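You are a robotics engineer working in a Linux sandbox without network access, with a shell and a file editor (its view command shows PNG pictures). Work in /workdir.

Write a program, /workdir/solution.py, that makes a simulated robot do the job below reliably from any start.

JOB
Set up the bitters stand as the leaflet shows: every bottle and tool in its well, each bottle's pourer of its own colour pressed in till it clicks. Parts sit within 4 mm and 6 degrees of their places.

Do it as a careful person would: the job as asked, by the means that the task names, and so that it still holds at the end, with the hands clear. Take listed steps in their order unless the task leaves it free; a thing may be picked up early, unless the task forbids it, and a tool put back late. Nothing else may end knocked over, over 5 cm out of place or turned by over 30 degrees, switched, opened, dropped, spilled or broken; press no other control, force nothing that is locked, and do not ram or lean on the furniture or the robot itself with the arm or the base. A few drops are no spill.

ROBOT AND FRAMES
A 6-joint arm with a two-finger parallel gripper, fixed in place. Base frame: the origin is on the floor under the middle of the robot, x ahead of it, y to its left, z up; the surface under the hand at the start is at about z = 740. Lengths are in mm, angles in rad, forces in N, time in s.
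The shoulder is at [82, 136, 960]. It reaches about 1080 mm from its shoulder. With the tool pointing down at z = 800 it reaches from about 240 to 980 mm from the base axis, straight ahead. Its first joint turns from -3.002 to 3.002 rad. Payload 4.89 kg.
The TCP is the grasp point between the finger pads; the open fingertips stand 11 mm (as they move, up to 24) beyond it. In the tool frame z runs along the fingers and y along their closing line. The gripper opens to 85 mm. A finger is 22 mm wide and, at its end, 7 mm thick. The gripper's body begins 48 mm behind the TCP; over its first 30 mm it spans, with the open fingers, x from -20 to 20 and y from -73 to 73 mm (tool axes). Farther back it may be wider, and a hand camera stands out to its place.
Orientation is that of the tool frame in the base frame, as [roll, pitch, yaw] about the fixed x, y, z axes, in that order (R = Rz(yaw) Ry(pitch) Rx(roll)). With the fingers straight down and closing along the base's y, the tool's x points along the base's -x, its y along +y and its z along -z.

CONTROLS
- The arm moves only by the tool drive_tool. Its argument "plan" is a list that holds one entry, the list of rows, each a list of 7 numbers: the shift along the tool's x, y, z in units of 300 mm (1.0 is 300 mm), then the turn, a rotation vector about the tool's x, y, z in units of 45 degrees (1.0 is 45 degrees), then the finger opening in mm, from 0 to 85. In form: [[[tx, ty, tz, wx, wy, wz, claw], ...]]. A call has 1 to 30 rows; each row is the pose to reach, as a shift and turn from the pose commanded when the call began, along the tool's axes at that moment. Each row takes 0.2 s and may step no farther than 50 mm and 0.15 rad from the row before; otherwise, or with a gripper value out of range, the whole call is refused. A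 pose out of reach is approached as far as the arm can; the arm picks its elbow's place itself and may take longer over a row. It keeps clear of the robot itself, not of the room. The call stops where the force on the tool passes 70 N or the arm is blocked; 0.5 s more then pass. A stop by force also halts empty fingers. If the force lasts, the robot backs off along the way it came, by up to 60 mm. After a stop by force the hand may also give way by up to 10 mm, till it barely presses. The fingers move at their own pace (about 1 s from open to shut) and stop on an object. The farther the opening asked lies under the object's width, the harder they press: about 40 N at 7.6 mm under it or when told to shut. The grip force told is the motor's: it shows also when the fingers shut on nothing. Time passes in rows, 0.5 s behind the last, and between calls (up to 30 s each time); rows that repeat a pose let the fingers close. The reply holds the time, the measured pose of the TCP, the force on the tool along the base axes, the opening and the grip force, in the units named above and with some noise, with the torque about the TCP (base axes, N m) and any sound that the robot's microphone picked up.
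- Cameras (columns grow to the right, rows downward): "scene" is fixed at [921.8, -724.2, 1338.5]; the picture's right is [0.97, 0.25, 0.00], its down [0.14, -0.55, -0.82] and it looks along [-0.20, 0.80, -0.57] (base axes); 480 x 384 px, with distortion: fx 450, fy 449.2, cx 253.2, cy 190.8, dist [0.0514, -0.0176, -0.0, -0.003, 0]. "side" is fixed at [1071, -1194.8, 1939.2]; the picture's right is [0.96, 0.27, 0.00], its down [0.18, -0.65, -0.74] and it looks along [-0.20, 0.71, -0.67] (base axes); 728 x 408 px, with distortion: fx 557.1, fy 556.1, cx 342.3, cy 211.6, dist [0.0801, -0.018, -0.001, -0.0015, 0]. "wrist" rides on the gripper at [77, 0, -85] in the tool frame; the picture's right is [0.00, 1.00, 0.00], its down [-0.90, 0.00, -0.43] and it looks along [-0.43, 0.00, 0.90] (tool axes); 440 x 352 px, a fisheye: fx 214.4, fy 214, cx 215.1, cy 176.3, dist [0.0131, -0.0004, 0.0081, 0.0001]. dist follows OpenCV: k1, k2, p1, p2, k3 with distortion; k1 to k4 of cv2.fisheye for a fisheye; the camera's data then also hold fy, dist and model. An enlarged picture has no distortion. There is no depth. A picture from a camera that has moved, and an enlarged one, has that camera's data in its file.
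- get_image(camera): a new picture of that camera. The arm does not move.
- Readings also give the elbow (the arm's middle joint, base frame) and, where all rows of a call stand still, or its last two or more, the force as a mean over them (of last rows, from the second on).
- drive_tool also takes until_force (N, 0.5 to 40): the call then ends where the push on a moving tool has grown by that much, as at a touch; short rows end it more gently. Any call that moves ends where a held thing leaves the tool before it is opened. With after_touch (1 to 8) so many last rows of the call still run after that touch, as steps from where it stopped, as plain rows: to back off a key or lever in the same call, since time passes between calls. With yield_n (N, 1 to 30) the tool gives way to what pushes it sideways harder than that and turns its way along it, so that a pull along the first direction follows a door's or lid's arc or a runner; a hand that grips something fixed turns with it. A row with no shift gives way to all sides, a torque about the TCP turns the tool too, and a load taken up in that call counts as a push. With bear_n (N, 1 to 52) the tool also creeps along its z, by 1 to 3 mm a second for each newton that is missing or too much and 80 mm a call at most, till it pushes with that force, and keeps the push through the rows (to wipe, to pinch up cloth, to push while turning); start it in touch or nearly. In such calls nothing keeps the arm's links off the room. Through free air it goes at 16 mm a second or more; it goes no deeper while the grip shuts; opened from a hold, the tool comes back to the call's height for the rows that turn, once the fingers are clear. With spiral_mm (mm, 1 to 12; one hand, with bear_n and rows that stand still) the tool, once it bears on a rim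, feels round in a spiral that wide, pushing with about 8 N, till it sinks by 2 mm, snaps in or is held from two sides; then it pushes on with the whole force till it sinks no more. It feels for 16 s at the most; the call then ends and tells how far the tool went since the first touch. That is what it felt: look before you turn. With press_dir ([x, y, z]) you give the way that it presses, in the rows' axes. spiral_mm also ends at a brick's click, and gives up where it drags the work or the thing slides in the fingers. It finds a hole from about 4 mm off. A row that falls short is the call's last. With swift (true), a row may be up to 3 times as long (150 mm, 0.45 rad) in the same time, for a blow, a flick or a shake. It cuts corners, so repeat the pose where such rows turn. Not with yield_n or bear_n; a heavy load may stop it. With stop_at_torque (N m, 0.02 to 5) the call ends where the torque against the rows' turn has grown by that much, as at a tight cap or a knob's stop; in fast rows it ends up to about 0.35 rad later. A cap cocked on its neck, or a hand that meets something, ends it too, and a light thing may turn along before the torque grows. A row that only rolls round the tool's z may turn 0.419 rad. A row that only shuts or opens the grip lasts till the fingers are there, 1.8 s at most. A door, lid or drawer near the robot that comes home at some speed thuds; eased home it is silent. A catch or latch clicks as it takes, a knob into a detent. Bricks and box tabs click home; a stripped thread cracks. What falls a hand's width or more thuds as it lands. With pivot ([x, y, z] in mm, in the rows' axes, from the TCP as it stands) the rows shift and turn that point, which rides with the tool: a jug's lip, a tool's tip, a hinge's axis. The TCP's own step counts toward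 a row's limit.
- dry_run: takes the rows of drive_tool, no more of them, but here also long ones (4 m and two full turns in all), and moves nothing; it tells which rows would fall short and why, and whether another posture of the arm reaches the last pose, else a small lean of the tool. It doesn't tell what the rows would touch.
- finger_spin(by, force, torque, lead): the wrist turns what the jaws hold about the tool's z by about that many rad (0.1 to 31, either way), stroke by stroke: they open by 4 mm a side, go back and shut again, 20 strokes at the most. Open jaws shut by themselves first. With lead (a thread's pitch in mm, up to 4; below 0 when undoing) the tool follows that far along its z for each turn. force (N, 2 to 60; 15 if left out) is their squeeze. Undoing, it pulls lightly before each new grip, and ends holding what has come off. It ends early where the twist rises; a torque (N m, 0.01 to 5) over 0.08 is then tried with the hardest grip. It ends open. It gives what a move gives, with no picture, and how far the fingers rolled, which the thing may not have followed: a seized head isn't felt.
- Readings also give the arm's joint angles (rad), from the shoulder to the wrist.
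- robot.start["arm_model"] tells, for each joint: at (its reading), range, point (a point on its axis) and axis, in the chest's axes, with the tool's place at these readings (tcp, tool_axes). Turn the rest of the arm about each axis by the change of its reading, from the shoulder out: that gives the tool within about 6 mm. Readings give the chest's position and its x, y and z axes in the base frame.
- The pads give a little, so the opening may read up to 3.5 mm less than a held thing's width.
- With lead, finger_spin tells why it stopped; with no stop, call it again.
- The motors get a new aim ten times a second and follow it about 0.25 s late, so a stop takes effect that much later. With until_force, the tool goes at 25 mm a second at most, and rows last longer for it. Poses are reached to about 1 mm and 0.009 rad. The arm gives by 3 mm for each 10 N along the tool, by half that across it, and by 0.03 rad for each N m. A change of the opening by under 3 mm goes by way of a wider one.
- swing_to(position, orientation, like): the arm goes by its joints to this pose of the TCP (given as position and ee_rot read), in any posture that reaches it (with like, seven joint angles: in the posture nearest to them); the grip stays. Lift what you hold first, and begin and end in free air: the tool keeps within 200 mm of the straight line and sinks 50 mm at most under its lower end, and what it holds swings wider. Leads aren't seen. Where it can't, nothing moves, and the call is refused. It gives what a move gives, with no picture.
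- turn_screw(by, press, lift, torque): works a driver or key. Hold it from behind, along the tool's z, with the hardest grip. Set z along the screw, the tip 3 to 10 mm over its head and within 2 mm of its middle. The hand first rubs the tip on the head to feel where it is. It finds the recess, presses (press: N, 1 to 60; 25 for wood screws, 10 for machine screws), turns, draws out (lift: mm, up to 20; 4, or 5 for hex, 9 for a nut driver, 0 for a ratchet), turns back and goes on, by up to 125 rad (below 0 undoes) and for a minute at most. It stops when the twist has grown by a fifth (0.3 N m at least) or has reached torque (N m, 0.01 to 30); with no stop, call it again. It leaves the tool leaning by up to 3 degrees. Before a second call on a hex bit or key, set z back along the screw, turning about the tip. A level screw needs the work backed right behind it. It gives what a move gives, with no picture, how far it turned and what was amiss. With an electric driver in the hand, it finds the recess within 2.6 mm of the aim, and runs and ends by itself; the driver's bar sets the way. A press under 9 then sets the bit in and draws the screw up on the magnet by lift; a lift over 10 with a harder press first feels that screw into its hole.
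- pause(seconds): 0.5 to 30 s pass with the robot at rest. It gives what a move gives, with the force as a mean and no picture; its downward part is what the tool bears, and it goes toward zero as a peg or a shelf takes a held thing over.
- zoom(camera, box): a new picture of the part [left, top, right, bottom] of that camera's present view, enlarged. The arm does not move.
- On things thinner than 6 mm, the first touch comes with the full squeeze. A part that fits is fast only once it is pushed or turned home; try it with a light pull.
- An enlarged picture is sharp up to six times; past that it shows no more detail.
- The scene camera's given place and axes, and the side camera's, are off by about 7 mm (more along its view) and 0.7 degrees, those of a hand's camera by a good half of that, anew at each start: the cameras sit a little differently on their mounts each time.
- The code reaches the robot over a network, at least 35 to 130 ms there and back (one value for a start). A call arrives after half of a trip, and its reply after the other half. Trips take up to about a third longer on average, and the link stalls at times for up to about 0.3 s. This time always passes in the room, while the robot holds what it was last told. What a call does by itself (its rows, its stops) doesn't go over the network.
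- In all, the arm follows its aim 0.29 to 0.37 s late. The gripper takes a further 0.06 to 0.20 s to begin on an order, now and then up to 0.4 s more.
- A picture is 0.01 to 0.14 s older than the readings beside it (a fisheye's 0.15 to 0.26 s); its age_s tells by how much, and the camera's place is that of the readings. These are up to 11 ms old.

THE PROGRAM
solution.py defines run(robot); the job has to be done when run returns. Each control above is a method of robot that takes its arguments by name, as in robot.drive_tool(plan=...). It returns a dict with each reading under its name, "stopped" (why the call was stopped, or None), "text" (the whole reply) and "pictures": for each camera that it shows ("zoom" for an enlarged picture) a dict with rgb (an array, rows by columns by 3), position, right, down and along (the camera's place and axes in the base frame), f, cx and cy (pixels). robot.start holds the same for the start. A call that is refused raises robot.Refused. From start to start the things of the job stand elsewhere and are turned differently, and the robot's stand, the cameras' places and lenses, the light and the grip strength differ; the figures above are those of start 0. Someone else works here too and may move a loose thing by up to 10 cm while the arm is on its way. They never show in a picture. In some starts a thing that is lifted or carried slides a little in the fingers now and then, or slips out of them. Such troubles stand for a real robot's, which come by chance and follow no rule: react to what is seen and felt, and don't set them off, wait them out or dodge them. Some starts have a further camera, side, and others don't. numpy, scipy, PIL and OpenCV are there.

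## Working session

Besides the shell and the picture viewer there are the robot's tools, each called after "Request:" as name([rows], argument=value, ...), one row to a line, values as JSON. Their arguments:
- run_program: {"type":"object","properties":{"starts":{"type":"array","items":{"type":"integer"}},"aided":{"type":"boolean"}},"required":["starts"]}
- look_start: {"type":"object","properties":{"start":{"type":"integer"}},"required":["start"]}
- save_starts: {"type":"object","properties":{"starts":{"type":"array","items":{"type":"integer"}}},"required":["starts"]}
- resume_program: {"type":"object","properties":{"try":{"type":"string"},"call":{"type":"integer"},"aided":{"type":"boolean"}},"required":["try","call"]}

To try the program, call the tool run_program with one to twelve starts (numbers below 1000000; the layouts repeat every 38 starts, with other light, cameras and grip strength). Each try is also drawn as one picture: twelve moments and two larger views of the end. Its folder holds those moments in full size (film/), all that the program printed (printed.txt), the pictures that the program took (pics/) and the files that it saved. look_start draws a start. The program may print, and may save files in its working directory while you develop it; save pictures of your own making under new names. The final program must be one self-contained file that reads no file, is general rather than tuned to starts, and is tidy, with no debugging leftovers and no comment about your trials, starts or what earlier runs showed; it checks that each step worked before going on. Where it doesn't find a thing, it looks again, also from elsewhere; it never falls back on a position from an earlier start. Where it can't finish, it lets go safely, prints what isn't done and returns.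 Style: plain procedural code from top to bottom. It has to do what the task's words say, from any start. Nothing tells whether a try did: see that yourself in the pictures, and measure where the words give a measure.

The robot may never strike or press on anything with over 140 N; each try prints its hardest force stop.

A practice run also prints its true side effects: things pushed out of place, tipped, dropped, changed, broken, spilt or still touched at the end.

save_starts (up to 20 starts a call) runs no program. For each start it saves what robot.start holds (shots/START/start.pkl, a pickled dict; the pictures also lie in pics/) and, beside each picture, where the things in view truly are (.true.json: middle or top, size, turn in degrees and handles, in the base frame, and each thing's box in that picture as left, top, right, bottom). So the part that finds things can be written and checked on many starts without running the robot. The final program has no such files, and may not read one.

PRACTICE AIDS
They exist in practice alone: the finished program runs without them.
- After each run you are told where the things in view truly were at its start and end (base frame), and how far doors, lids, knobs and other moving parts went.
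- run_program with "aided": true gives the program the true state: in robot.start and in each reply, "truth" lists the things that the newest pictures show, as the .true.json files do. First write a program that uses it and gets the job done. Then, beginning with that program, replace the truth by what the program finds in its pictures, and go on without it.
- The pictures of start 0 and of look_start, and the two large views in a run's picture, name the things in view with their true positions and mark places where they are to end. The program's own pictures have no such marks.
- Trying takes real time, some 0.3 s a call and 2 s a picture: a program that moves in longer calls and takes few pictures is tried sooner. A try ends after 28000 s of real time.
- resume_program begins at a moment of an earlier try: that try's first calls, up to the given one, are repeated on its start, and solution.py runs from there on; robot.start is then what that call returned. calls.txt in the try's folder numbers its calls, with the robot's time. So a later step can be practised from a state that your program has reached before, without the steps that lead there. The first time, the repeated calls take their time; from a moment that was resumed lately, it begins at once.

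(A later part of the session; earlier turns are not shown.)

```bash
cd /workdir && cat src/a_geometry.py src/b_camera.py
```

```text
"""Sets up the bitters stand in the leaflet's order: bottles, pourers, tools.

Lengths are in mm and angles in rad. A pose is a 4 x 4 matrix in the base frame. A part's own frame
has its origin in the middle of its foot and z along its axis; a pourer's spout bends towards -x.
"""
import functools
import itertools

import cv2
import numpy as np
from scipy import ndimage
from scipy.spatial import ConvexHull
from scipy.spatial.transform import Rotation

# ---------------------------------------------------------------- the kit

TABLE = 740.0
UP = np.array([0.0, 0.0, 1.0])
COLOURS = ("orange", "green", "purple", "blue")
TOOLS = ("thimble", "mister", "muddler")
PARTS = [c + " bottle" for c in COLOURS] + [c + " pourer" for c in COLOURS] + list(TOOLS)
ORDER = PARTS[:8] + ["muddler", "mister", "thimble"]  # the leaflet's steps

STAND_HEIGHT, WELL_FLOOR, BLOCK_HEIGHT, PLUG = 40.0, 8.0, 27.0, 18.0
WELLS = {"orange bottle": (-117, 38, 24), "green bottle": (-39, 38, 24), "purple bottle": (39, 38, 24),
         "blue bottle": (117, 38, 24), "thimble": (-78, -45, 21), "mister": (0, -45, 17),
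         "muddler": (78, -45, 13)}  # x, y and radius in the stand's frame

# The outer profile of each round part as (height, radius), and the heights of its sharp rims.
PROFILE = {
    "bottle": [(0, 22.5), (2, 22.9), (78, 22.9), (86, 21.6), (93, 19), (104, 12.6), (125, 12.5)],
    "pourer": [(0, 6.9), (5, 8.7), (18.2, 8.9), (18.3, 14.9), (29, 15), (31, 9)],
    "thimble": [(0, 19.8), (76, 19.8), (77, 19.3)],
    "mister": [(0, 15.6), (2, 16), (70, 16), (76, 11.4), (100.5, 11.4), (102, 9.6)],
    "muddler": [(0, 12), (50, 12), (74, 9.1), (126, 10.6), (133, 9), (137, 5.2)],
}
RIMS = {"bottle": (0, 104, 125), "pourer": (0, 18.3, 29), "thimble": (0, 77), "mister": (0, 76, 102),
        "muddler": (0, 137)}
MIDDLE = {"bottle": 50, "pourer": 23.5, "thimble": 38.5, "mister": 90, "muddler": 68.5}  # of the coloured piece
SPOUT = np.array([(0, 30, 4.8), (0, 46.5, 4.2), (-3.7, 57, 3.2), (-9, 64.4, 2.65)])  # x, z, radius

# The same parts as stacked cylinders (bottom, top, radius), for clearance and for lines of sight.
STACK = {
    "bottle": [(0, 87, 23), (87, 100, 19), (100, 125, 12.5)],
    "pourer": [(0, 18, 8.7), (18, 29, 15)],
    "thimble": [(0, 77, 20)],
    "mister": [(0, 75, 16), (75, 102, 11.4)],
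    "muddler": [(0, 62, 12), (62, 137, 10.5)],
}


# ---------------------------------------------------------------- poses and solids

def kind_of(name):
    return name.split()[-1]


def unit(v):
    v = np.asarray(v, float)
    return v / (np.linalg.norm(v, axis=-1, keepdims=True) + 1e-12)


def wrap(angle):
    return (angle + np.pi) % (2 * np.pi) - np.pi


def pose(place=(0, 0, 0), turn=(0, 0, 0)):
    """A pose from a place and a rotation matrix or rotation vector."""
    T = np.eye(4)
    T[:3, :3] = turn if np.ndim(turn) == 2 else Rotation.from_rotvec(turn).as_matrix()
    T[:3, 3] = place
    return T


def shifted(T, by):
    return pose(T[:3, 3] + by, T[:3, :3])


def apply(T, points):
    return np.asarray(points, float) @ T[:3, :3].T + T[:3, 3]


def inverse(T):
    return pose(-T[:3, :3].T @ T[:3, 3], T[:3, :3].T)


def heading(T):
    return np.arctan2(T[1, 0], T[0, 0])


def lean(T):
    return np.arccos(np.clip(T[2, 2], -1, 1))


def turn_between(a, b):
    """The shortest rotation vector that takes the direction a to b."""
    normal = np.cross(a, b)
    size = np.linalg.norm(normal)
    return (normal / size if size > 1e-9 else np.array([1.0, 0, 0])) * np.arctan2(size, np.dot(a, b))


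def box(middle, half, turn=(0, 0, 0)):
    return "box", pose(middle, turn), np.array(half, float)


def rod(a, b, radius):
    a, b = np.array(a, float), np.array(b, float)
    half = np.array([radius, radius, np.linalg.norm(b - a) / 2])
    return "rod", pose((a + b) / 2, turn_between(UP, unit(b - a))), half


def moved(T, solids):
    return [(shape, T @ own, half) for shape, own, half in solids]


def solids_of(name, T):
    kind = kind_of(name)
    if kind == "stand":
        own = [box((0, 0, STAND_HEIGHT / 2), (155, 80, STAND_HEIGHT / 2))]
    elif kind == "block":
        own = [box((0, 0, BLOCK_HEIGHT / 2), (60, 60, BLOCK_HEIGHT / 2))]
    elif kind == "leaflet":
        own = [box((0, -26, 132), (210, 2.5, 150), (-0.49, 0, 0)), box((0, 0, 1.5), (210, 96.5, 1.5))]
    else:
        own = [rod((0, 0, low), (0, 0, high), radius) for low, high, radius in STACK[kind]]
        if kind == "pourer":
            own += [rod((a[0], 0, a[1]), (b[0], 0, b[1]), a[2]) for a, b in zip(SPOUT, SPOUT[1:])]
    return moved(T, own)


def solids_but(world, *left_out):
    return [s for name, T in world.items() if name not in left_out for s in solids_of(name, T)]


def distance(solid, points):
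    """How far each point is outside the solid (below 0: inside)."""
    shape, T, half = solid
    p = np.abs((points - T[:3, 3]) @ T[:3, :3])
    q = p - half if shape == "box" else np.stack([np.hypot(p[:, 0], p[:, 1]) - half[0], p[:, 2] - half[2]], 1)
    return np.sqrt((np.maximum(q, 0) ** 2).sum(1)) + np.minimum(q.max(1), 0)


def first_hit(solids, eye, points):
    """Where the sight line to each point first meets a solid: 0 at the eye, 1 at the point, inf if never."""
    first, lines = np.full(len(points), np.inf), points - eye
    ways = unit(lines)
    for shape, T, half in solids:
        to = T[:3, 3] - eye
        near = np.flatnonzero(ways @ to > np.sqrt(to @ to - half @ half) if to @ to > half @ half else first > 0)
        if not len(near):
            continue
        o, d = -to @ T[:3, :3], lines[near] @ T[:3, :3] + 1e-9
        middle, spread = -o / d, np.abs(half / d)
        enter, leave = (middle - spread).max(1), (middle + spread).min(1)
        if shape == "rod":
            a, b = d[:, 0] ** 2 + d[:, 1] ** 2, d[:, :2] @ o[:2]
            root = np.sqrt(np.maximum(b * b - a * (o[:2] @ o[:2] - half[0] ** 2), 0))
            enter, leave = np.maximum(enter, (-b - root) / a), np.minimum(leave, (-b + root) / a)
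        first[near] = np.where((enter < leave) & (enter > 0), np.minimum(first[near], enter), first[near])
    return first


def skin(solid, spacing):
    """Points on the surface of a solid."""
    shape, T, half = solid
    steps = [np.linspace(-h, h, int(np.ceil(2 * h / spacing)) + 1) for h in half]
    if shape == "box":
        p = np.stack(np.meshgrid(*steps), -1).reshape(-1, 3)
        return apply(T, p[(np.abs(p) > half - 1e-6).any(1)])
    rings = [(half[0], z) for z in steps[2]]
    rings += [(r, z) for r in np.arange(half[0] - spacing, 0, -spacing) for z in (-half[2], half[2])]
    p = [(r * np.cos(a), r * np.sin(a), z) for r, z in rings
         for a in np.linspace(0, 2 * np.pi, max(8, int(2 * np.pi * r / spacing)), endpoint=False)]
    return apply(T, p)


# ---------------------------------------------------------------- the hand

def tip_reach(opening):
    """How far the fingertips stand beyond the TCP: their links swing on an arc."""
    return np.sqrt(57.5 ** 2 - (opening / 2 - 5.7) ** 2) - 33


def hand_solids(opening):
    """The gripper with its camera, in the tool frame; the two pads come first."""
    tip, y = tip_reach(opening), opening / 2
    swing = np.arctan2(37, 44) - np.arcsin((y - 5.7) / 57.5)
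    knuckle, heel = np.array([y + 7.5, tip - 44.5]), np.array([y + 25.5, tip - 51])
    crank = np.array([30.6, -83.5]) + 31.7 * np.array([np.cos(swing - 0.12), np.sin(swing - 0.12)])
    links = [((y + 8, tip - 24), knuckle, 11, 5), (knuckle, heel, 13.5, 6), (heel, crank, 13.5, 6),
             ((13.2, -77.5), knuckle, 19.5, 6), ((30.6, -83.5), crank, 12, 6)]
    solids = [box((0, side * (y + 3.75), tip - 18.75), (11, 3.75, 18.75)) for side in (-1, 1)]
    for side in (-1, 1):
        for a, b, width, thick in links:
            a, b = np.array([0, side * a[0], a[1]]), np.array([0, side * b[0], b[1]])
            half = (width, thick, np.linalg.norm(b - a) / 2 + thick * 0.8)
            solids.append(box((a + b) / 2, half, turn_between(UP, unit(b - a))))
    return solids + [box((0, 0, -80), (22, 38, 16)), rod((0, 0, -88), (0, 0, -150), 39),
                     box((-39, 0, -97), (12, 18, 19)), rod((30, 0, -115), (80, 0, -100), 8),
                     box((83, 0, -98), (13, 13, 12), (0, -0.445, 0))]


@functools.cache
def hand_skin(opening):
    solids = hand_solids(opening)
    return np.vstack([skin(s, 4) for s in solids[:2]] + [skin(s, 9) for s in solids[2:]])


def tool_pose(place, yaw, tilt=0.0):
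    """Fingers down and closing level, the camera on the side of yaw; tilt swings the body to that side."""
    c, s = np.cos(yaw), np.sin(yaw)
    return pose(place, np.array([[c, s, 0], [s, -c, 0], [0, 0, -1]])) @ pose(turn=(0, -tilt, 0))


# ---------------------------------------------------------------- the arm

SHOULDER = np.array([60.0, 0.0, 960.0])
UPPER_ARM, FOREARM, SIDE_STEP, WRIST_STEP, HAND = 425.0, 392.0, 134.0, 100.0, 242.1


def arm_points(q):
    """Elbow, the two wrist centres, the arm's side direction and the tool's pose for the angles
    (base, shoulder, elbow, slope of the wrist link, wrist, roll)."""
    out, side = np.array([np.cos(q[0]), np.sin(q[0]), 0]), np.array([-np.sin(q[0]), np.cos(q[0]), 0])
    elbow = SHOULDER + SIDE_STEP * side + UPPER_ARM * (np.sin(q[1]) * out + np.cos(q[1]) * UP)
    inner = elbow + FOREARM * (np.sin(q[1] + q[2]) * out + np.cos(q[1] + q[2]) * UP)
    link = np.cos(q[3]) * out + np.sin(q[3]) * UP
    outer = inner + WRIST_STEP * link
    z = np.cos(q[4]) * side + np.sin(q[4]) * np.cross(side, link)
    x = -np.cos(q[5]) * link - np.sin(q[5]) * np.cross(z, link)
    return elbow, inner, outer, side, pose(outer + HAND * z, np.c_[x, np.cross(z, x), z])


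def angles_for(T, spare=0.0):
    """The angles of arm_points that reach a pose with room to spare, or None."""
    x, z = T[:3, 0], T[:3, 2]
    outer = T[:3, 3] - HAND * z - SHOULDER
    if np.hypot(outer[0], outer[1]) < 200 + 40 * spare:
        return None
    base = np.arctan2(outer[1], outer[0]) - np.arcsin(SIDE_STEP / np.hypot(outer[0], outer[1]))
    out, side = np.array([np.cos(base), np.sin(base), 0]), np.array([-np.sin(base), np.cos(base), 0])
    link = unit(np.cross(z, side))
    inner = outer - WRIST_STEP * link
    r, h = inner @ out, inner[2]
    bend = np.arccos(np.clip((r * r + h * h - UPPER_ARM ** 2 - FOREARM ** 2) / (2 * UPPER_ARM * FOREARM), -1, 1))
    shoulder = np.arctan2(r, h) - np.arctan2(FOREARM * np.sin(bend), UPPER_ARM + FOREARM * np.cos(bend))
    q = np.array([base, shoulder, bend, np.arctan2(link[2], link @ out), np.arccos(z @ side),
                  np.arctan2(np.cross(x, link) @ z, -link @ x)])
    fits = (0.15 + 0.15 * spare < bend < 2.6 - 0.1 * spare and abs(q[3]) < 1.4 - 0.1 * spare
            and abs(q[4] - np.pi / 2) < 1.2 - 0.1 * spare and abs(q[5]) < 3.04 - 0.06 * spare)
    return q if fits else None


def roll_at(T):
    q = angles_for(T)
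    return 0.0 if q is None else q[5]


def arm_solids(q):
    elbow, inner, outer, side, T = arm_points(q)
    link, z = unit(outer - inner), T[:3, 2]
    return [rod(outer - 60 * z, outer + 95 * z, 45), rod(inner - 60 * link, outer, 45),
            rod(inner - 190 * side, inner, 45), rod(elbow - 127 * side, inner - 127 * side, 50),
            rod(SHOULDER + SIDE_STEP * side, elbow, 62)]


def clearance(T, points, solids, limit=40.0, table=True):
    """The least distance, up to limit, between points that ride with the tool and the solids or the table."""
    points = apply(T, points)
    low, high = points.min(0), points.max(0)
    least = min(limit, low[2] - TABLE + 6) if table else limit
    for solid in solids:
        span = np.abs(solid[1][:3, :3]) @ solid[2] + least
        near = (np.abs(points - solid[1][:3, 3]) < span).all(1) if (
            (solid[1][:3, 3] - span < high) & (solid[1][:3, 3] + span > low)).all() else None
        if near is not None and near.any():
            least = min(least, distance(solid, points[near]).min())
        if least < 0:
            break
    return least


def arm_is_clear(q, solids):
    """Whether the wrist and forearm keep well off the solids and the table."""
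    for _, T, half in arm_solids(q)[:4]:
        spine = T[:3, 3] + np.linspace(-1, 1, int(half[2] / 12))[:, None] * (half[2] - 15) * T[:3, 2]
        if spine[:, 2].min() < TABLE + half[0] + 20:
            return False
        if clearance(np.eye(4), spine, solids, half[0] + 20) < half[0] + 18:
            return False
    return True


# ---------------------------------------------------------------- cameras

def camera_pose(picture):
    """The pose that the robot gives for a picture's camera: x right, y down, z along its view."""
    u, _, v = np.linalg.svd(np.array([picture["right"], picture["down"], picture["along"]]).T)
    return pose(picture["position"], u @ v)


def project(view, points):
    """The pixels of points in a view; points behind the camera land far outside of it."""
    T = view["pose"]
    p = (np.asarray(points, float) - T[:3, 3]) @ T[:3, :3]
    a = p[..., :2] / np.maximum(p[..., 2:], 1e-3)
    r = np.linalg.norm(a, axis=-1, keepdims=True) + 1e-9
    if view.get("model") == "fisheye":
        t, k = np.arctan(r), view["dist"]
        a = a / r * t * (1 + k[0] * t ** 2 + k[1] * t ** 4 + k[2] * t ** 6 + k[3] * t ** 8)
    elif view.get("model"):
        k, s = view["dist"], np.minimum(r, 1.2) ** 2
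        x, y = np.clip(a[..., :1], -2, 2), np.clip(a[..., 1:], -2, 2)
        a = a * (1 + k[0] * s + k[1] * s * s) + np.concatenate(
            [2 * k[2] * x * y + k[3] * (s + 2 * x * x), k[2] * (s + 2 * y * y) + 2 * k[3] * x * y], -1)
    pixels = a * [view["f"], view.get("fy", view["f"])] + [view["cx"], view["cy"]]
    return np.where(p[..., 2:] > 1, np.clip(pixels, -1e4, 1e4), -1e4)


def in_frame(view, pixels, border=2):
    rows, columns = view["rgb"].shape[:2]
    return ((pixels >= border) & (pixels <= [columns - 1 - border, rows - 1 - border])).all(-1)


def sample(image, pixels):
    """The image's values at an array of pixels."""
    flat = pixels.reshape(-1, 2).astype(np.float32)
    padded = np.vstack([flat, np.zeros((256 - len(flat) % 256, 2), np.float32)]).reshape(-1, 256, 2)
    values = cv2.remap(image, padded, None, cv2.INTER_LINEAR)
    return values.reshape(-1, *image.shape[2:])[:len(flat)].reshape(pixels.shape[:-1] + image.shape[2:])
```

```bash
cd /workdir && cat src/c_colours.py
```

```text
# ---------------------------------------------------------------- finding things by colour

HUES = {"orange": (4, 25, 0.3), "vivid": (4, 27, 0.68), "wood": (25, 64, 0.17), "gold": (37, 58, 0.42),
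        "green": (100, 140, 0.2), "blue": (207, 240, 0.24), "purple": (252, 296, 0.2)}  # degrees, least saturation
SHADES = tuple(HUES) + ("white", "black", "any")


def ramp(values, low, high):
    return np.clip((values - low) / (high - low), 0, 1)


def grid(xs, ys, z):
    return np.stack(np.meshgrid(xs, ys, [z], indexing="ij"), -1).reshape(-1, 3).astype(float)


def in_sight(view, points, solids):
    """The points' pixels, and which of them the view shows."""
    pixels = project(view, points)
    seen = in_frame(view, pixels)
    if view.get("model") == "fisheye":
        seen &= np.linalg.norm(pixels - [view["cx"], view["cy"]], axis=1) < 1.05 * view["f"]
    seen[seen] = first_hit(solids + view["robot"], view["pose"][:3, 3], points[seen]) > 0.995
    return pixels, seen


def table_grey(view, world):
    """The bare table's colour in a view, which is the reference for its cast and brightness."""
    tones = view["rgb"][::6, ::6].reshape(-1, 3)
    if "stand" in world:
        points = apply(world["stand"], grid(np.arange(-400, 400, 7), np.arange(-260, 260, 7), 0.5))
        points = points[np.min([distance(solids_of(name, T)[0], points) for name, T in world.items()], 0) < 70]
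        pixels, seen = in_sight(view, points, solids_but(world))
        if seen.sum() > 40:
            tones = sample(view["rgb"], pixels[seen])
        elif view.get("usual grey") is not None:
            return view["usual grey"]
    tones = tones[tones.min(1) >= min(25, np.median(tones.min(1)))] + 1.0
    cast = np.median(tones / tones[:, 1:2], 0)
    plain = np.abs(tones / tones[:, 1:2] - cast).max(1)
    return np.clip(cast, 0.8, 1.3) * np.percentile(tones[plain <= np.percentile(plain, 70), 1], 55)


def sort_colours(view, world):
    """Gives the view a map of how much each pixel has of each of SHADES."""
    grey = table_grey(view, world)
    hue, saturation, value = cv2.split(cv2.cvtColor((view["rgb"] / grey).astype(np.float32), cv2.COLOR_RGB2HSV))
    burnt = ramp(view["rgb"][..., 0].astype(np.float32), 235, 252)
    hue -= 7 * burnt * (hue < 70)
    maps = [ramp(hue, low - 2, low + 2) * ramp(-hue, -high - 2, -high + 2) * ramp(saturation - least, -0.07, 0.05)
            * ramp(value, 0.2, 0.3) for low, high, least in HUES.values()]
    room = np.clip(255 / grey[1] - 1, 0.04, 0.26)
    maps.append(ramp(view["rgb"][..., 1] / grey[1], 1 + 0.35 * room, 1 + 0.85 * room) * ramp(-saturation, -0.24, -0.16))
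    view["shades"] = np.stack(maps + [ramp(-value, -0.5, -0.3), np.ones_like(value)], -1).astype(np.float32)
    return view


def shades_at(views, points, solids):
    """The mean of SHADES at each point over the views that show it."""
    total, count = np.zeros((len(points), len(SHADES)), np.float32), np.full(len(points), 0.3)
    for view in views:
        pixels, seen = in_sight(view, points, solids)
        total[seen] += sample(view["shades"], pixels[seen])
        count += seen
    return total / count[:, None]


def marks_of(name):
    """What shows where on a fixed thing: a list of (points in its own frame, shade, weight)."""
    def ring(x, y, z):
        return joined(border(x, y, z, 20))[0]
    if name == "stand":
        labels = [(grid(WELLS[colour + " bottle"][0] + np.arange(-24, 25, 12), (-8, 4), STAND_HEIGHT), colour, 0.2)
                  for colour in COLOURS[1:]]
        return labels + [(ring(147, 72, STAND_HEIGHT), "wood", 0.7), (ring(165, 90, STAND_HEIGHT), "wood", -0.7)]
    if name == "block":
        return [(np.vstack([ring(54, 54, BLOCK_HEIGHT), ring(15, 15, BLOCK_HEIGHT)]), "white", 1.0),
                (ring(68, 68, BLOCK_HEIGHT), "white", -0.8), (grid((-35, 35), (-35, 35), BLOCK_HEIGHT), "white", -0.3)]
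    face = solids_of(name, np.eye(4))[0][1] @ pose((0, -3, 0), (np.pi / 2, 0, 0))
    inside = np.vstack([grid(np.arange(-200, 201, 40), (-142, -120, 125), 0), grid((-200, 200), (-70, 0, 70), 0)])
    outside = np.vstack([grid(np.arange(-200, 201, 40), [162], 0), grid((-222, 222), (-140, -70, 0, 70, 140), 0)])
    return [(apply(face, inside), "white", 1.0), (apply(face, inside), "wood", 0.5), (apply(face, outside), "white", -0.5),
            (grid(np.arange(-200, 201, 40), [-108], 0), "white", -0.6)]


def climb(score, T, moves, rounds=4):
    """Improves a pose by trying the moves (functions of a pose and a step) with ever smaller steps."""
    best = score(T)
    for step in 0.5 ** np.arange(rounds):
        for _ in range(6):
            before = best
            for move in moves:
                for trial in (move(T, step), move(T, -step)):
                    value = score(trial)
                    if value > best:
                        best, T = value, trial
                        break
            if best == before:
                break
    return best, T


def slide(way):
    return lambda T, step: shifted(T, step * np.array(way, float))


def swivel(turn, height=0.0):
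    """A move that turns a thing about a point of its axis; turn is in the base frame."""
    def move(T, step):
        pivot = apply(T, (0, 0, height))
        return pose(pivot, step * np.array(turn, float)) @ pose(-pivot) @ T
    return move


def find_fixed(name, views, solids, middle, span):
    """Finds the stand, the block or the leaflet within span of a place. Returns its score and pose."""
    marks, cell = marks_of(name), 12.0 if name == "leaflet" else 6.0
    edge = int(max(np.linalg.norm(points[:, :2], axis=1).max() for points, _, _ in marks) / cell) + 2
    steps = np.arange(-int(span / cell) - edge, int(span / cell) + edge + 1) * cell
    size, layers, options = len(steps) - 2 * edge, {}, []
    for z in {round(z) for points, _, _ in marks for z in points[:, 2]}:
        layer = shades_at(views, grid(middle[0] + steps, middle[1] + steps, TABLE + z + 1), solids)
        layers[z] = layer.T.reshape(-1, len(steps), len(steps)).copy()
    for yaw in np.arange(0, 2 * np.pi, 0.09):
        votes = np.zeros((size, size), np.float32)
        for points, shade, weight in marks:
            for x, y, z in apply(pose(turn=(0, 0, yaw)), points):
                i, j = edge + round(x / cell), edge + round(y / cell)
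                votes += layers[round(z)][SHADES.index(shade), i:i + size, j:j + size] * (weight / len(points))
        i, j = np.unravel_index(votes.argmax(), votes.shape)
        options.append((votes[i, j], (middle[0] + steps[edge + i], middle[1] + steps[edge + j], TABLE), yaw))
    _, place, yaw = max(options)
    return climb(lambda T: fixed_score(name, T, views, solids), pose(place, (0, 0, yaw)),
                 [slide((4, 0, 0)), slide((0, 4, 0)), swivel((0, 0, 0.03))], rounds=2)


def fixed_score(name, T, views, solids):
    marks = marks_of(name)
    shades = shades_at(views, apply(T, np.vstack([points for points, _, _ in marks])) + UP, solids)
    pieces = np.split(shades, np.cumsum([len(points) for points, _, _ in marks])[:-1])
    return sum(weight * piece[:, SHADES.index(shade)].mean() for piece, (_, shade, weight) in zip(pieces, marks))


def shades_of(name):
    """The shade of each piece of a part's STACK, and which piece is the telling one."""
    colour = name.split()[0]
    return {"bottle": ([colour, colour], 0), "pourer": (["black", colour], 1), "thimble": (["orange"], 0),
            "mister": (["white", "gold"], 1), "muddler": (["orange", "orange"], 0)}[kind_of(name)]


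def middle_of(name, T):
    return apply(T, (0, 0, MIDDLE[kind_of(name)]))


def lookalikes(name, shade, world):
    """The solids of other things that show a shade too."""
    solids = [box((WELLS[colour + " bottle"][0], -2, STAND_HEIGHT), (34, 13, 1)) for colour in COLOURS if colour == shade]
    names = [other for other in world if other != name and (
        other == "leaflet" or (other, shade) == ("block", "white") or other in PARTS and shade in shades_of(other)[0])]
    return moved(world["stand"], solids) + [solid for other in names for solid in solids_of(other, world[other])]


@functools.cache
def rims_of(kind):
    """Points on the two rims of each of a part's cylinders."""
    ring = np.array([(np.cos(a), np.sin(a), z) for z in (-1, 1) for a in np.arange(16) * np.pi / 8])
    return np.array([apply(T, ring * half) for _, T, half in solids_of(kind, np.eye(4))])


def likeness(name, middle, views, world, size=56):
    """Returns a function that tells, from 0 to 1, how well the part at a pose near middle accounts for the
    colours in the views; it gives NaN where they would hardly show it."""
    (shades, telling), rims = shades_of(name), rims_of(kind_of(name))
    cell = 2 * {"pourer": 38, "thimble": 66, "mister": 110}.get(kind_of(name), 95) / size
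    steps = (np.arange(size) - size / 2) * cell
    others, frames, tables = solids_but(world, name), [], []
    alike = {shade: lookalikes(name, shade, world) for shade in shades}
    in_neck = kind_of(name) == "pourer" and middle[2] > TABLE + 110
    for view in views:
        eye = view["pose"][:3, 3]
        facing = pose(eye, turn_between(UP, unit(middle - eye))) @ np.diag([1, 1, np.linalg.norm(middle - eye), 1])
        points = apply(facing, grid(steps, steps, 1))
        pixels, seen = in_sight(view, points, others)
        if seen.sum() < 50:
            continue
        found = dict(zip(SHADES, sample(view["shades"], pixels).T))
        glare = np.maximum(found["wood"], found["white"])
        table = np.zeros((len(rims) + 1, len(points), 3), np.float32)  # by cylinder: hits, what is due, area
        for piece, shade in enumerate(shades):
            fresh = np.isinf(first_hit(alike[shade], eye, points))
            hit = found[shade] * (0.6 + 0.4 * found["vivid"] if name == "orange bottle" else 1)
            worth = np.where(fresh | in_neck, 1, 0.1)
            due = np.maximum(found[shade], 1 - 0.7 * glare) - (1 - worth) * found[shade]
            weight = 1 if shade == shades[telling] else 0 if in_neck else 0.4
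            table[piece] = weight * np.c_[hit * worth, due, np.ones(len(points))]
            if piece == telling:
                clean = shade not in ("orange", "gold") or np.isinf(first_hit(solids_of("stand", world["stand"]), eye, points))
                table[-1, :, 1] = 0.6 * found[shade] * fresh * clean
        frames.append(np.linalg.inv(facing))
        tables.append(table * seen[:, None])
    if not tables:
        return lambda T: np.nan
    frames, tables, heights = np.array(frames), np.concatenate(tables, 1), rims[..., 2].mean(1)
    eyes = np.linalg.inv(frames)[:, :3, 3]

    def score(T):
        p = apply(T, rims.reshape(-1, 3)) @ frames[:, :3, :3].transpose(0, 2, 1) + frames[:, None, :3, 3]
        corners = (p[..., 1::-1] / p[..., 2:] / cell + size / 2).reshape(len(frames), len(rims), -1, 2)
        corners = np.ascontiguousarray(np.clip(corners, -500, 500) * 16, np.int32)
        labels = np.full((len(frames), size, size), len(rims), np.uint8)
        for label, outlines, level in zip(labels, corners, (eyes - T[:3, 3]) @ T[:3, 2]):
            for piece in np.argsort(-np.abs(heights - level)):
                cv2.fillConvexPoly(label, cv2.convexHull(outlines[piece]), int(piece), shift=4)
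        hits, due, area = tables[labels.ravel(), np.arange(labels.size)].sum(0)
        return hits / max(due, 0.4 * area) if area > 60 else np.nan
    return score


def floor_under(world, place):
    """The height of the stand, the block or the table at a place."""
    for name, height in (("stand", STAND_HEIGHT), ("block", BLOCK_HEIGHT)):
        if name in world and distance(solids_of(name, world[name])[0], np.array([[*place[:2], TABLE + 9]]))[0] < 0:
            return TABLE + height
    return TABLE


def standing(name, place, world, yaw=0.0):
    """The pose of a part that stands at a place: on whatever is there, or in the hole or neck that is there."""
    sockets = [(apply(world["stand"], (x, y, WELL_FLOOR)), radius - STACK[kind_of(name)][0][2] + 5)
               for x, y, radius in WELLS.values() if radius > STACK[kind_of(name)][0][2]]
    if kind_of(name) == "pourer":
        sockets = [(apply(T, (0, 0, 125 - PLUG)), 7) for other, T in world.items()
                   if kind_of(other) == "bottle" and lean(T) < 0.1] + sockets
        if "block" in world:
            sockets += [(hole, 9) for hole in apply(world["block"], grid((-35, 35), (-35, 35), BLOCK_HEIGHT - PLUG))]
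    heights = [socket[2] for socket, reach in sockets if np.linalg.norm(socket[:2] - place[:2]) < reach]
    return pose((place[0], place[1], (heights + [floor_under(world, place)])[0]), (0, 0, yaw))


def fallen(name, place, world):
    """Poses of a part that lies or leans with its middle over a place."""
    kind = kind_of(name)
    widest = max(radius for _, _, radius in STACK[kind])
    rests = [(0.65, 22), (1.17, 16), (1.75, 15)] if kind == "pourer" else [(np.pi / 2, widest)]
    return [pose((place[0], place[1], floor_under(world, place) + height), (0, 0, yaw))
            @ pose(turn=(0, tilt, 0)) @ pose((0, 0, -MIDDLE[kind]))
            for tilt, height in rests for yaw in np.arange(0, 2 * np.pi, np.pi / 6)]
```

```bash
cd /workdir && cat src/d_edges.py
```

```text
# ---------------------------------------------------------------- exact poses from edges

def circle(x, y, z, radius, spacing):
    """Points on a level circle, with their tangents."""
    a = np.linspace(0, 2 * np.pi, max(12, int(2 * np.pi * radius / spacing)), endpoint=False)
    return (np.c_[x + radius * np.cos(a), y + radius * np.sin(a), z + 0 * a], np.c_[-np.sin(a), np.cos(a), 0 * a])


def line(a, b, spacing):
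    a, b = np.array(a, float), np.array(b, float)
    count = max(1, int(np.linalg.norm(b - a) / spacing))
    return a + (np.arange(count)[:, None] + 0.5) / count * (b - a), np.tile(unit(b - a), (count, 1))


def border(x, y, z, spacing):
    """The sides of a level rectangle, clockwise."""
    corners = [(-x, -y, z), (-x, y, z), (x, y, z), (x, -y, z)]
    return [line(a, b, spacing) for a, b in zip(corners, corners[1:] + corners[:1])]


def joined(pieces):
    return np.vstack([p for p, _ in pieces]), np.vstack([t for _, t in pieces])


def spout_outline(eye):
    pieces = []
    for a, b in zip(SPOUT, SPOUT[1:]):
        points, tangents = line((a[0], 0, a[1]), (b[0], 0, b[1]), 1.0)
        radii = np.interp(points[:, 2], SPOUT[:, 1], SPOUT[:, 2])[:, None]
        across = np.cross(tangents, unit(points - eye))
        if np.linalg.norm(across[0]) > 0.2:
            pieces += [(points + side * radii * unit(across), tangents) for side in (-1, 1)]
    end = pose((SPOUT[-1, 0], 0, SPOUT[-1, 1]), turn_between(UP, tangents[0]))
    points, tangents = circle(0, 0, 0, SPOUT[-1, 2], 0.8)
    own_eye = apply(inverse(end), eye)
    seen = (own_eye[2] > 0) | (points @ own_eye > 0)
    return pieces + [(apply(end, points[seen]), tangents[seen] @ end[:3, :3].T)]


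def round_outline(kind, eye, with_spout):
    """The edges of a round part that an eye sees, all in the part's own frame."""
    heights, radii = np.array(PROFILE[kind], float).T
    spacing = 1.5 if kind == "pourer" else 2.5
    pieces = [circle(0, 0, z, np.interp(z, heights, radii), spacing) for z in RIMS[kind]]
    pieces += [circle(0, 0, 125, 9.4, spacing)] if kind == "bottle" else []
    off_axis, bearing = np.hypot(eye[0], eye[1]) + 1e-6, np.arctan2(eye[1], eye[0])
    slopes = np.diff(radii) / np.diff(heights)
    cosines = (radii[:-1] + slopes * (eye[2] - heights[:-1])) / off_axis  # where each cone turns from the eye
    for z0, z1, r0, r1, cosine in zip(heights, heights[1:], radii, radii[1:], cosines):
        if abs(cosine) < 0.95:
            for a in (bearing - np.arccos(cosine), bearing + np.arccos(cosine)):
                x, y = np.cos(a), np.sin(a)
                pieces.append(line((r0 * x, r0 * y, z0), (r1 * x, r1 * y, z1), spacing))
    for z, r, below, above in zip(heights[1:], radii[1:], cosines, cosines[1:]):
        if z not in RIMS[kind]:
            points, tangents = circle(0, 0, z, r, spacing)
            facing = points[:, :2] @ eye[:2] / (r * off_axis)
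            on_edge = (facing > below) != (facing > above)
            pieces.append((points[on_edge], tangents[on_edge]))
    points, tangents = joined(pieces)
    seen = np.ones(len(points), bool)
    if kind == "pourer" and with_spout:
        seen = first_hit(solids_of(kind, np.eye(4))[2:], eye, points) > 1
        points, tangents = joined([(points[seen], tangents[seen])] + spout_outline(eye))
    ray = points[:, None] + unit(eye - points)[:, None] * np.geomspace(1, 140, 40)[:, None]
    inside = np.hypot(ray[..., 0], ray[..., 1]) < np.interp(ray[..., 2], heights + 0.01, radii, 0, 0) - 0.3
    seen = ~inside.any(1)
    return points[seen], tangents[seen]


def outline(name, eye, with_spout=False):
    """Points on a thing's visible edges and their tangents, in its own frame."""
    kind = kind_of(name)
    if kind == "stand":
        return joined([circle(x, y, STAND_HEIGHT, r, 3) for x, y, r in WELLS.values()] + border(155, 80, STAND_HEIGHT, 8))
    if kind == "block":
        holes = [circle(x, y, z, 9.5, 4) for x, y, z in grid((-35, 35), (-35, 35), BLOCK_HEIGHT)]
        return joined(holes + border(60, 60, BLOCK_HEIGHT, 6))
    if kind == "leaflet":
        corners = apply(solids_of(name, np.eye(4))[0][1], [(x, -2.5, z) for x, z in
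                                                           ((210, 140), (210, -150), (-210, -150), (-210, 140))])
        return joined([line(a, b, 8) for a, b in zip(corners, corners[1:])])
    return round_outline(kind, eye, with_spout)


def find_edges(name, T, view, others, reach, with_spout=False):
    """For each visible outline point: its place, the direction across the edge, how far along that the
    picture's edge lies, whether there is one, and the size of a pixel there."""
    eye = view["pose"][:3, 3]
    points, tangents = outline(name, apply(inverse(T), eye), with_spout)
    points, tangents = apply(T, points), tangents @ T[:3, :3].T
    across = unit(np.cross(points - eye, tangents))
    seen = in_frame(view, project(view, points), 4)
    for side in (-1, 1):
        seen &= first_hit(others + view["robot"], eye, points + side * across) > 0.99
    points, across = points[seen], across[seen]
    if not len(points):
        return points, across, np.zeros(0), np.zeros(0, bool), np.zeros(0)
    pixel = 1 / np.linalg.norm(project(view, points + across) - project(view, points), axis=1)
    reach = max(reach, 1.5 * np.median(pixel))
    steps = np.linspace(-reach, reach, 25) * 1.2
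    step = steps[1] - steps[0]
    blur = max(0.7, 0.8 * step / np.median(pixel))
    tones = sample(cv2.GaussianBlur(view["lab"], (0, 0), blur),
                   project(view, points[:, None] + across[:, None] * steps[:, None]))
    slope = (tones[:, 4:] - tones[:, :-4]) * (blur * pixel / (4 * step))[:, None, None]
    strength = np.linalg.norm(slope, axis=2)
    if name == "stand":
        in_well = np.abs(apply(inverse(T), points)[:, :2] / [155, 80]).max(1) < 0.99
        strength[in_well] = np.maximum(slope[in_well, :, 0], 0)
    elif name not in PARTS:
        strength = np.maximum(slope[..., 0], 0)
    steps = steps[2:-2]
    before, here, after = strength[:, :-2], strength[:, 1:-1], strength[:, 2:]
    peaks = np.where((here >= before) & (here > after), here * np.exp(-(steps[1:-1] / reach) ** 2), 0)
    row, best = np.arange(len(points)), peaks.argmax(1)
    a, b, c = before[row, best], here[row, best], after[row, best]
    offset = steps[best + 1] + step * np.clip((c - a) / (2 * (2 * b - a - c) + 1e-6), -0.5, 0.5)
    return points, across, offset, peaks[row, best] > 0.5, pixel


def robust_solve(rows, values, noise, prior, drift, tolerance):
    """Least squares that plays down values more than tolerance off; prior holds drift + answer near 0."""
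    x = np.zeros(rows.shape[1])
    for widen in (4, 2, 1.5, 1, 1, 1):
        weight = 1 / noise ** 2 / (1 + ((values - rows @ x) / (tolerance * widen)) ** 2) ** 2
        normal = rows.T @ (rows * weight[:, None]) + np.diag(prior ** -2.0)
        x = np.linalg.solve(normal, rows.T @ (values * weight) - drift / prior ** 2)
    return x


def fit_edges(name, T, views, others, freedom, reaches=(3, 2, 1.2, 0.8, 0.8), with_spout=False, spin=0.0):
    """Moves a pose till the thing's outline lies on the pictures' edges. freedom holds the shift and the turn to be
    expected, about the thing's own axes turned by spin. Returns the pose and the share of outline confirmed."""
    middle = pose((0, 0, MIDDLE.get(kind_of(name), 0)), (0, 0, spin))
    drift, share = np.zeros(6), 0.0
    for reach in reaches:
        found = [find_edges(name, T, view, others, reach, with_spout) for view in views]
        points, across, offset, good, pixel = (np.concatenate(column) for column in zip(*found))
        if good.sum() < 12:
            return T, 0.0
        share = np.sum(good & (np.abs(offset) < 0.3 + 0.8 * pixel)) / max(len(good), 40)
        own, way = apply(inverse(T @ middle), points[good]), across[good] @ (T @ middle)[:3, :3]
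        x = robust_solve(np.c_[way, np.cross(own, way)], offset[good], 0.5 + 2 * pixel[good],
                         np.array(freedom, float), drift, 0.35 * reach + 0.5 * pixel[good])
        T, drift = T @ middle @ pose(x[:3], x[3:]) @ inverse(middle), drift + x
    return T, share


def calibrate(stand, views, mounts):
    """Fits the stand's pose together with how each camera really sits on its mount."""
    cameras = sorted({view["camera"] for view in views})
    prior = np.array([50, 50, 0.2] + [7, 7, 14, 0.012, 0.012, 0.012] * len(cameras))
    drift = np.zeros(len(prior))
    for reach in (14, 10, 7, 4, 2.5, 1.5, 1.2, 1.2):
        rows, values, pixels, shares = [], [], [], {}
        for view in views:
            view["pose"] = view["given"] @ mounts[view["camera"]]
            points, across, offset, good, pixel = find_edges("stand", stand, view, [], reach)
            shares.setdefault(view["camera"], []).extend(good & (np.abs(offset) < 0.3 + 0.8 * pixel))
            row = np.zeros((len(points), len(prior)))
            row[:, :3] = np.c_[across[:, :2], np.cross(points - stand[:3, 3], across)[:, 2]]
            own, way = apply(inverse(view["pose"]), points), across @ view["pose"][:3, :3]
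            first = 3 + 6 * cameras.index(view["camera"])
            row[:, first:first + 6] = -np.c_[way, np.cross(own, way)]
            rows.append(row[good])
            values.append(offset[good])
            pixels.append(pixel[good])
        pixels = np.concatenate(pixels)
        x = robust_solve(np.vstack(rows), np.concatenate(values), 0.3 + pixels, prior, drift,
                         0.3 * reach + 0.3 * pixels)
        drift += x
        stand = pose(stand[:3, 3] + [x[0], x[1], 0], (0, 0, heading(stand) + x[2]))
        for camera, change in zip(cameras, x[3:].reshape(-1, 6)):
            mounts[camera] = mounts[camera] @ pose(change[:3], change[3:])
    return stand, {camera: np.mean(marks) if marks else 0.0 for camera, marks in shares.items()}


# ---------------------------------------------------------------- finding and measuring the parts

# What fit_edges may change: shifts along and turns about the thing's own axes.
ON_FLOOR, ANY_WAY, SHIFT_ONLY = (5, 5, 0.3, 1e-5, 1e-5, 1e-5), (4, 4, 4, 0.2, 0.2, 0.2), (1, 1, 1, 1e-5, 1e-5, 1e-5)


def aim_spout(name, T, views, others):
    """Turns a pourer about its axis till its spout's outline has the most contrast in the views."""
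    yaws = np.arange(0, 2 * np.pi, np.pi / 90)
    support = np.zeros(len(yaws))
    for view in views:
        eye, tones = view["pose"][:3, 3], cv2.GaussianBlur(view["lab"], (0, 0), 1.0)
        as_seen = fit_edges(name, T, [view], others, SHIFT_ONLY, (1.2, 0.8))[0]
        options = [as_seen @ pose(turn=(0, 0, yaw)) for yaw in yaws]
        outlines = [joined(spout_outline(apply(inverse(option), eye))) for option in options]
        points, tangents = joined([(apply(option, p), t @ option[:3, :3].T) for option, (p, t) in zip(options, outlines)])
        normals = np.cross(unit(points - eye), tangents)
        across, along = (np.linalg.norm(sample(tones, project(view, points + step))
                                        - sample(tones, project(view, points - step)), axis=1)
                         for step in 0.3 * unit([normals, np.cross(normals, points - eye)]))
        worth = ((across - along) / (across + along + 4) - 0.1) * np.linalg.norm(normals, axis=1)
        worth *= in_sight(view, points, others)[1]
        support += [piece.sum() for piece in np.split(worth, np.cumsum([len(p) for p, _ in outlines])[:-1])]
    support = ndimage.gaussian_filter1d(ndimage.zoom(support, 4, mode="grid-wrap", grid_mode=True), 4, mode="wrap")
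    return T @ pose(turn=(0, 0, (support.argmax() - 1.5) * np.pi / 360))


def measure(name, place, views, world, rough=False):
    """The pose of a part near a place, standing or fallen, and how sure that is from 0 to 1: first from its
    colours, then from its edges, and last from a pourer's spout. Returns (sureness, pose)."""
    upright, others, kind = standing(name, place, world), solids_but(world, name), kind_of(name)
    likely = likeness(name, middle_of(name, upright), views, world)

    def colours(T):
        return np.nan_to_num(likely(T))

    def fitted(T, freedom, reaches, with_spout=False):
        T, share = fit_edges(name, T, views, others, freedom, reaches, with_spout)
        return share * min(1.0, colours(T) / 0.7), T

    def best_of(options, count, freedom):
        options = sorted(options, key=lambda option: -option[0])[:count]
        if kind == "pourer" and not rough:
            options = [fitted(aim_spout(name, T, views, others), freedom, (1.5, 1, 0.7), True) for _, T in options]
        return max(options, key=lambda option: option[0], default=(0, upright))

    def walk(way):
        return lambda T, step: standing(name, T[:3, 3] + step * np.array(way), world)
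    starts = [climb(colours, upright, [walk((4, 0, 0)), walk((0, 4, 0))], rounds=3)[1]] + [upright] * (not rough)
    options = [fitted(start, ON_FLOOR, (4, 3, 2, 1.2, 0.8)) for start in starts]
    if max(sureness for sureness, _ in options) < 0.8 and not rough:
        options += [fitted(shifted(starts[0], way), ON_FLOOR, (3, 2, 1.2, 0.8)) for way in circle(0, 0, 0, 5, 3)[0][::2]]
    best = best_of(options, 1, ON_FLOOR)
    if best[0] > (0.82 if kind == "pourer" else 0.55):
        return best
    guesses = sorted(fallen(name, starts[0][:3, 3] if colours(starts[0]) > 0.4 else place, world), key=colours)
    moves = [slide(4 * way) for way in np.eye(3)] + [swivel(0.2 * way, MIDDLE[kind]) for way in np.eye(3)]
    options = [fitted(start, ANY_WAY, (4, 3, 3, 2, 2, 1.2, 0.8)[3 * rough:]) for guess in guesses[-2 if rough else -8:]
               for start in (guess, climb(colours, guess, moves, rounds=2)[1])[rough:]]
    options = [(sureness, T) for sureness, T in sorted(options, key=lambda option: -option[0]) if 0.15 < lean(T) < 2.1
               and min(distance(solid, middle_of(name, T)[None])[0] for solid in others) > 7]
    options = [(sureness, T) for k, (sureness, T) in enumerate(options)
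               if all(T[:3, 2] @ other[:3, 2] < 0.985 for _, other in options[:k])]
    sureness, T = best_of(options, 3, ANY_WAY)
    return (sureness - 0.06, T) if sureness - 0.06 > best[0] and lean(T) > 0.15 else best


def fit_held(name, views, world, tool, pinch):
    """The pose of a part in the fingers, which may have slid or swung about the pinch. Returns (sureness, pose)."""
    start, others, (x, y, z) = world[name], solids_but(world, name), tool[:3, :3].T
    likely = likeness(name, middle_of(name, start), views, world)
    across = y @ start[:3, :3]
    freedom = (3, 0.7, 3, 0.02, 0.06, 0.04) if abs(across[2]) < 0.5 else (2, 2, 1, 0.1, 0.1, 0.04)

    def fitted(T):
        spin = np.arctan2(across[1], across[0]) - np.pi / 2  # turns the part's y to the closing line
        return fit_edges(name, T, views, others, freedom, (3, 3, 2, 2, 1.2, 0.8, 0.6), True, spin)[::-1]
    options = [fitted(start)]
    if options[0][0] < 0.65 or gap(options[0][1], start)[0] > 3:
        options.append(fitted(options[0][1]))
        for swing in (0, -0.25, 0.25, -0.5, 0.5):
            guess = swivel(y, pinch[2])(start, swing)
            share, T = fitted(climb(lambda T: np.nan_to_num(likely(T)), guess, [slide(5 * x), slide(5 * z)], 3)[1])
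            options.append((share - 0.05 - 0.2 * gap(T, start)[1], T))
    return max(options, key=lambda option: option[0])


def search_parts(names, views, world):
    """Looks for parts all round the stand and puts those that it finds into the world. Returns their scores."""
    xs, ys, levels = np.arange(-480, 481, 5), np.arange(-360, 361, 5), (14, 24, 50, 70, 90, 1)
    fixed, scores = solids_but(world, *PARTS), {}
    last_seen = {name: world.pop(name) for name in names if name in world}
    layers = np.array([shades_at(views, apply(world["stand"], grid(xs, ys, z)), fixed) for z in levels])
    layers = dict(zip(SHADES, layers.transpose(2, 0, 1).reshape(-1, len(levels), len(xs), len(ys))))
    pale = ndimage.gaussian_filter(layers["white"][-1] + layers["wood"][-1] - 0.4 * layers["any"][-1], 12)
    spans = {"bottle": [(0, 1, 2, 3), (1,), (3,)], "thimble": [(0, 2, 3), (1,), (3,)],
             "muddler": [(1, 2, 3, 4), (0,), (2,)], "mister": [(4,), (0,), (2,)],
             "pourer": [(1,), (0,), (2,)]}  # the levels that it fills standing, lying and lying on the stand
    for name in sorted(names, key=lambda name: list(spans).index(kind_of(name))):
        shades, telling = shades_of(name)
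        others, guesses, ranks = solids_but(world, "stand", "block", name), [], []
        for count, span in zip((6, 3, 3), spans[kind_of(name)]):
            votes = layers[shades[telling]][list(span)].mean(0) * (pale < 0)  # only over the grey table
            votes = ndimage.gaussian_filter(votes, STACK[kind_of(name)][telling][2] / 12)
            peaks = np.argwhere((votes == ndimage.maximum_filter(votes, 7)) & (votes > 0.1))
            peaks = [(votes[i, j], apply(world["stand"], (xs[i], ys[j], levels[span[0]]))) for i, j in peaks]
            peaks = sorted((peak for peak in peaks if clearance(pose(peak[1]), np.zeros((1, 3)), others) > 3),
                           key=lambda peak: -peak[0])
            guesses += [place for vote, place in peaks[:count] if vote > 0.45 * peaks[0][0]
                        and all(np.linalg.norm((place - old)[:2]) > 20 for old in guesses)]
        for place in guesses:
            upright = standing(name, place, world)
            score = likeness(name, middle_of(name, upright), views, world)
            ranks.append(np.nanmax([0] + [score(T) for T in [upright] + fallen(name, place, world)[-12::2]]))
        found = [measure(name, guesses[k], views, world, rough=True) for k in np.argsort(ranks)[::-1][:3]
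                 if ranks[k] > 0.7 * max(ranks)]
        scores[name], T = max(found, key=lambda option: option[0], default=(0, None))
        if scores[name] > 0.3:
            world[name] = T
    world.update({name: T for name, T in last_seen.items() if name not in world})
    return scores
```

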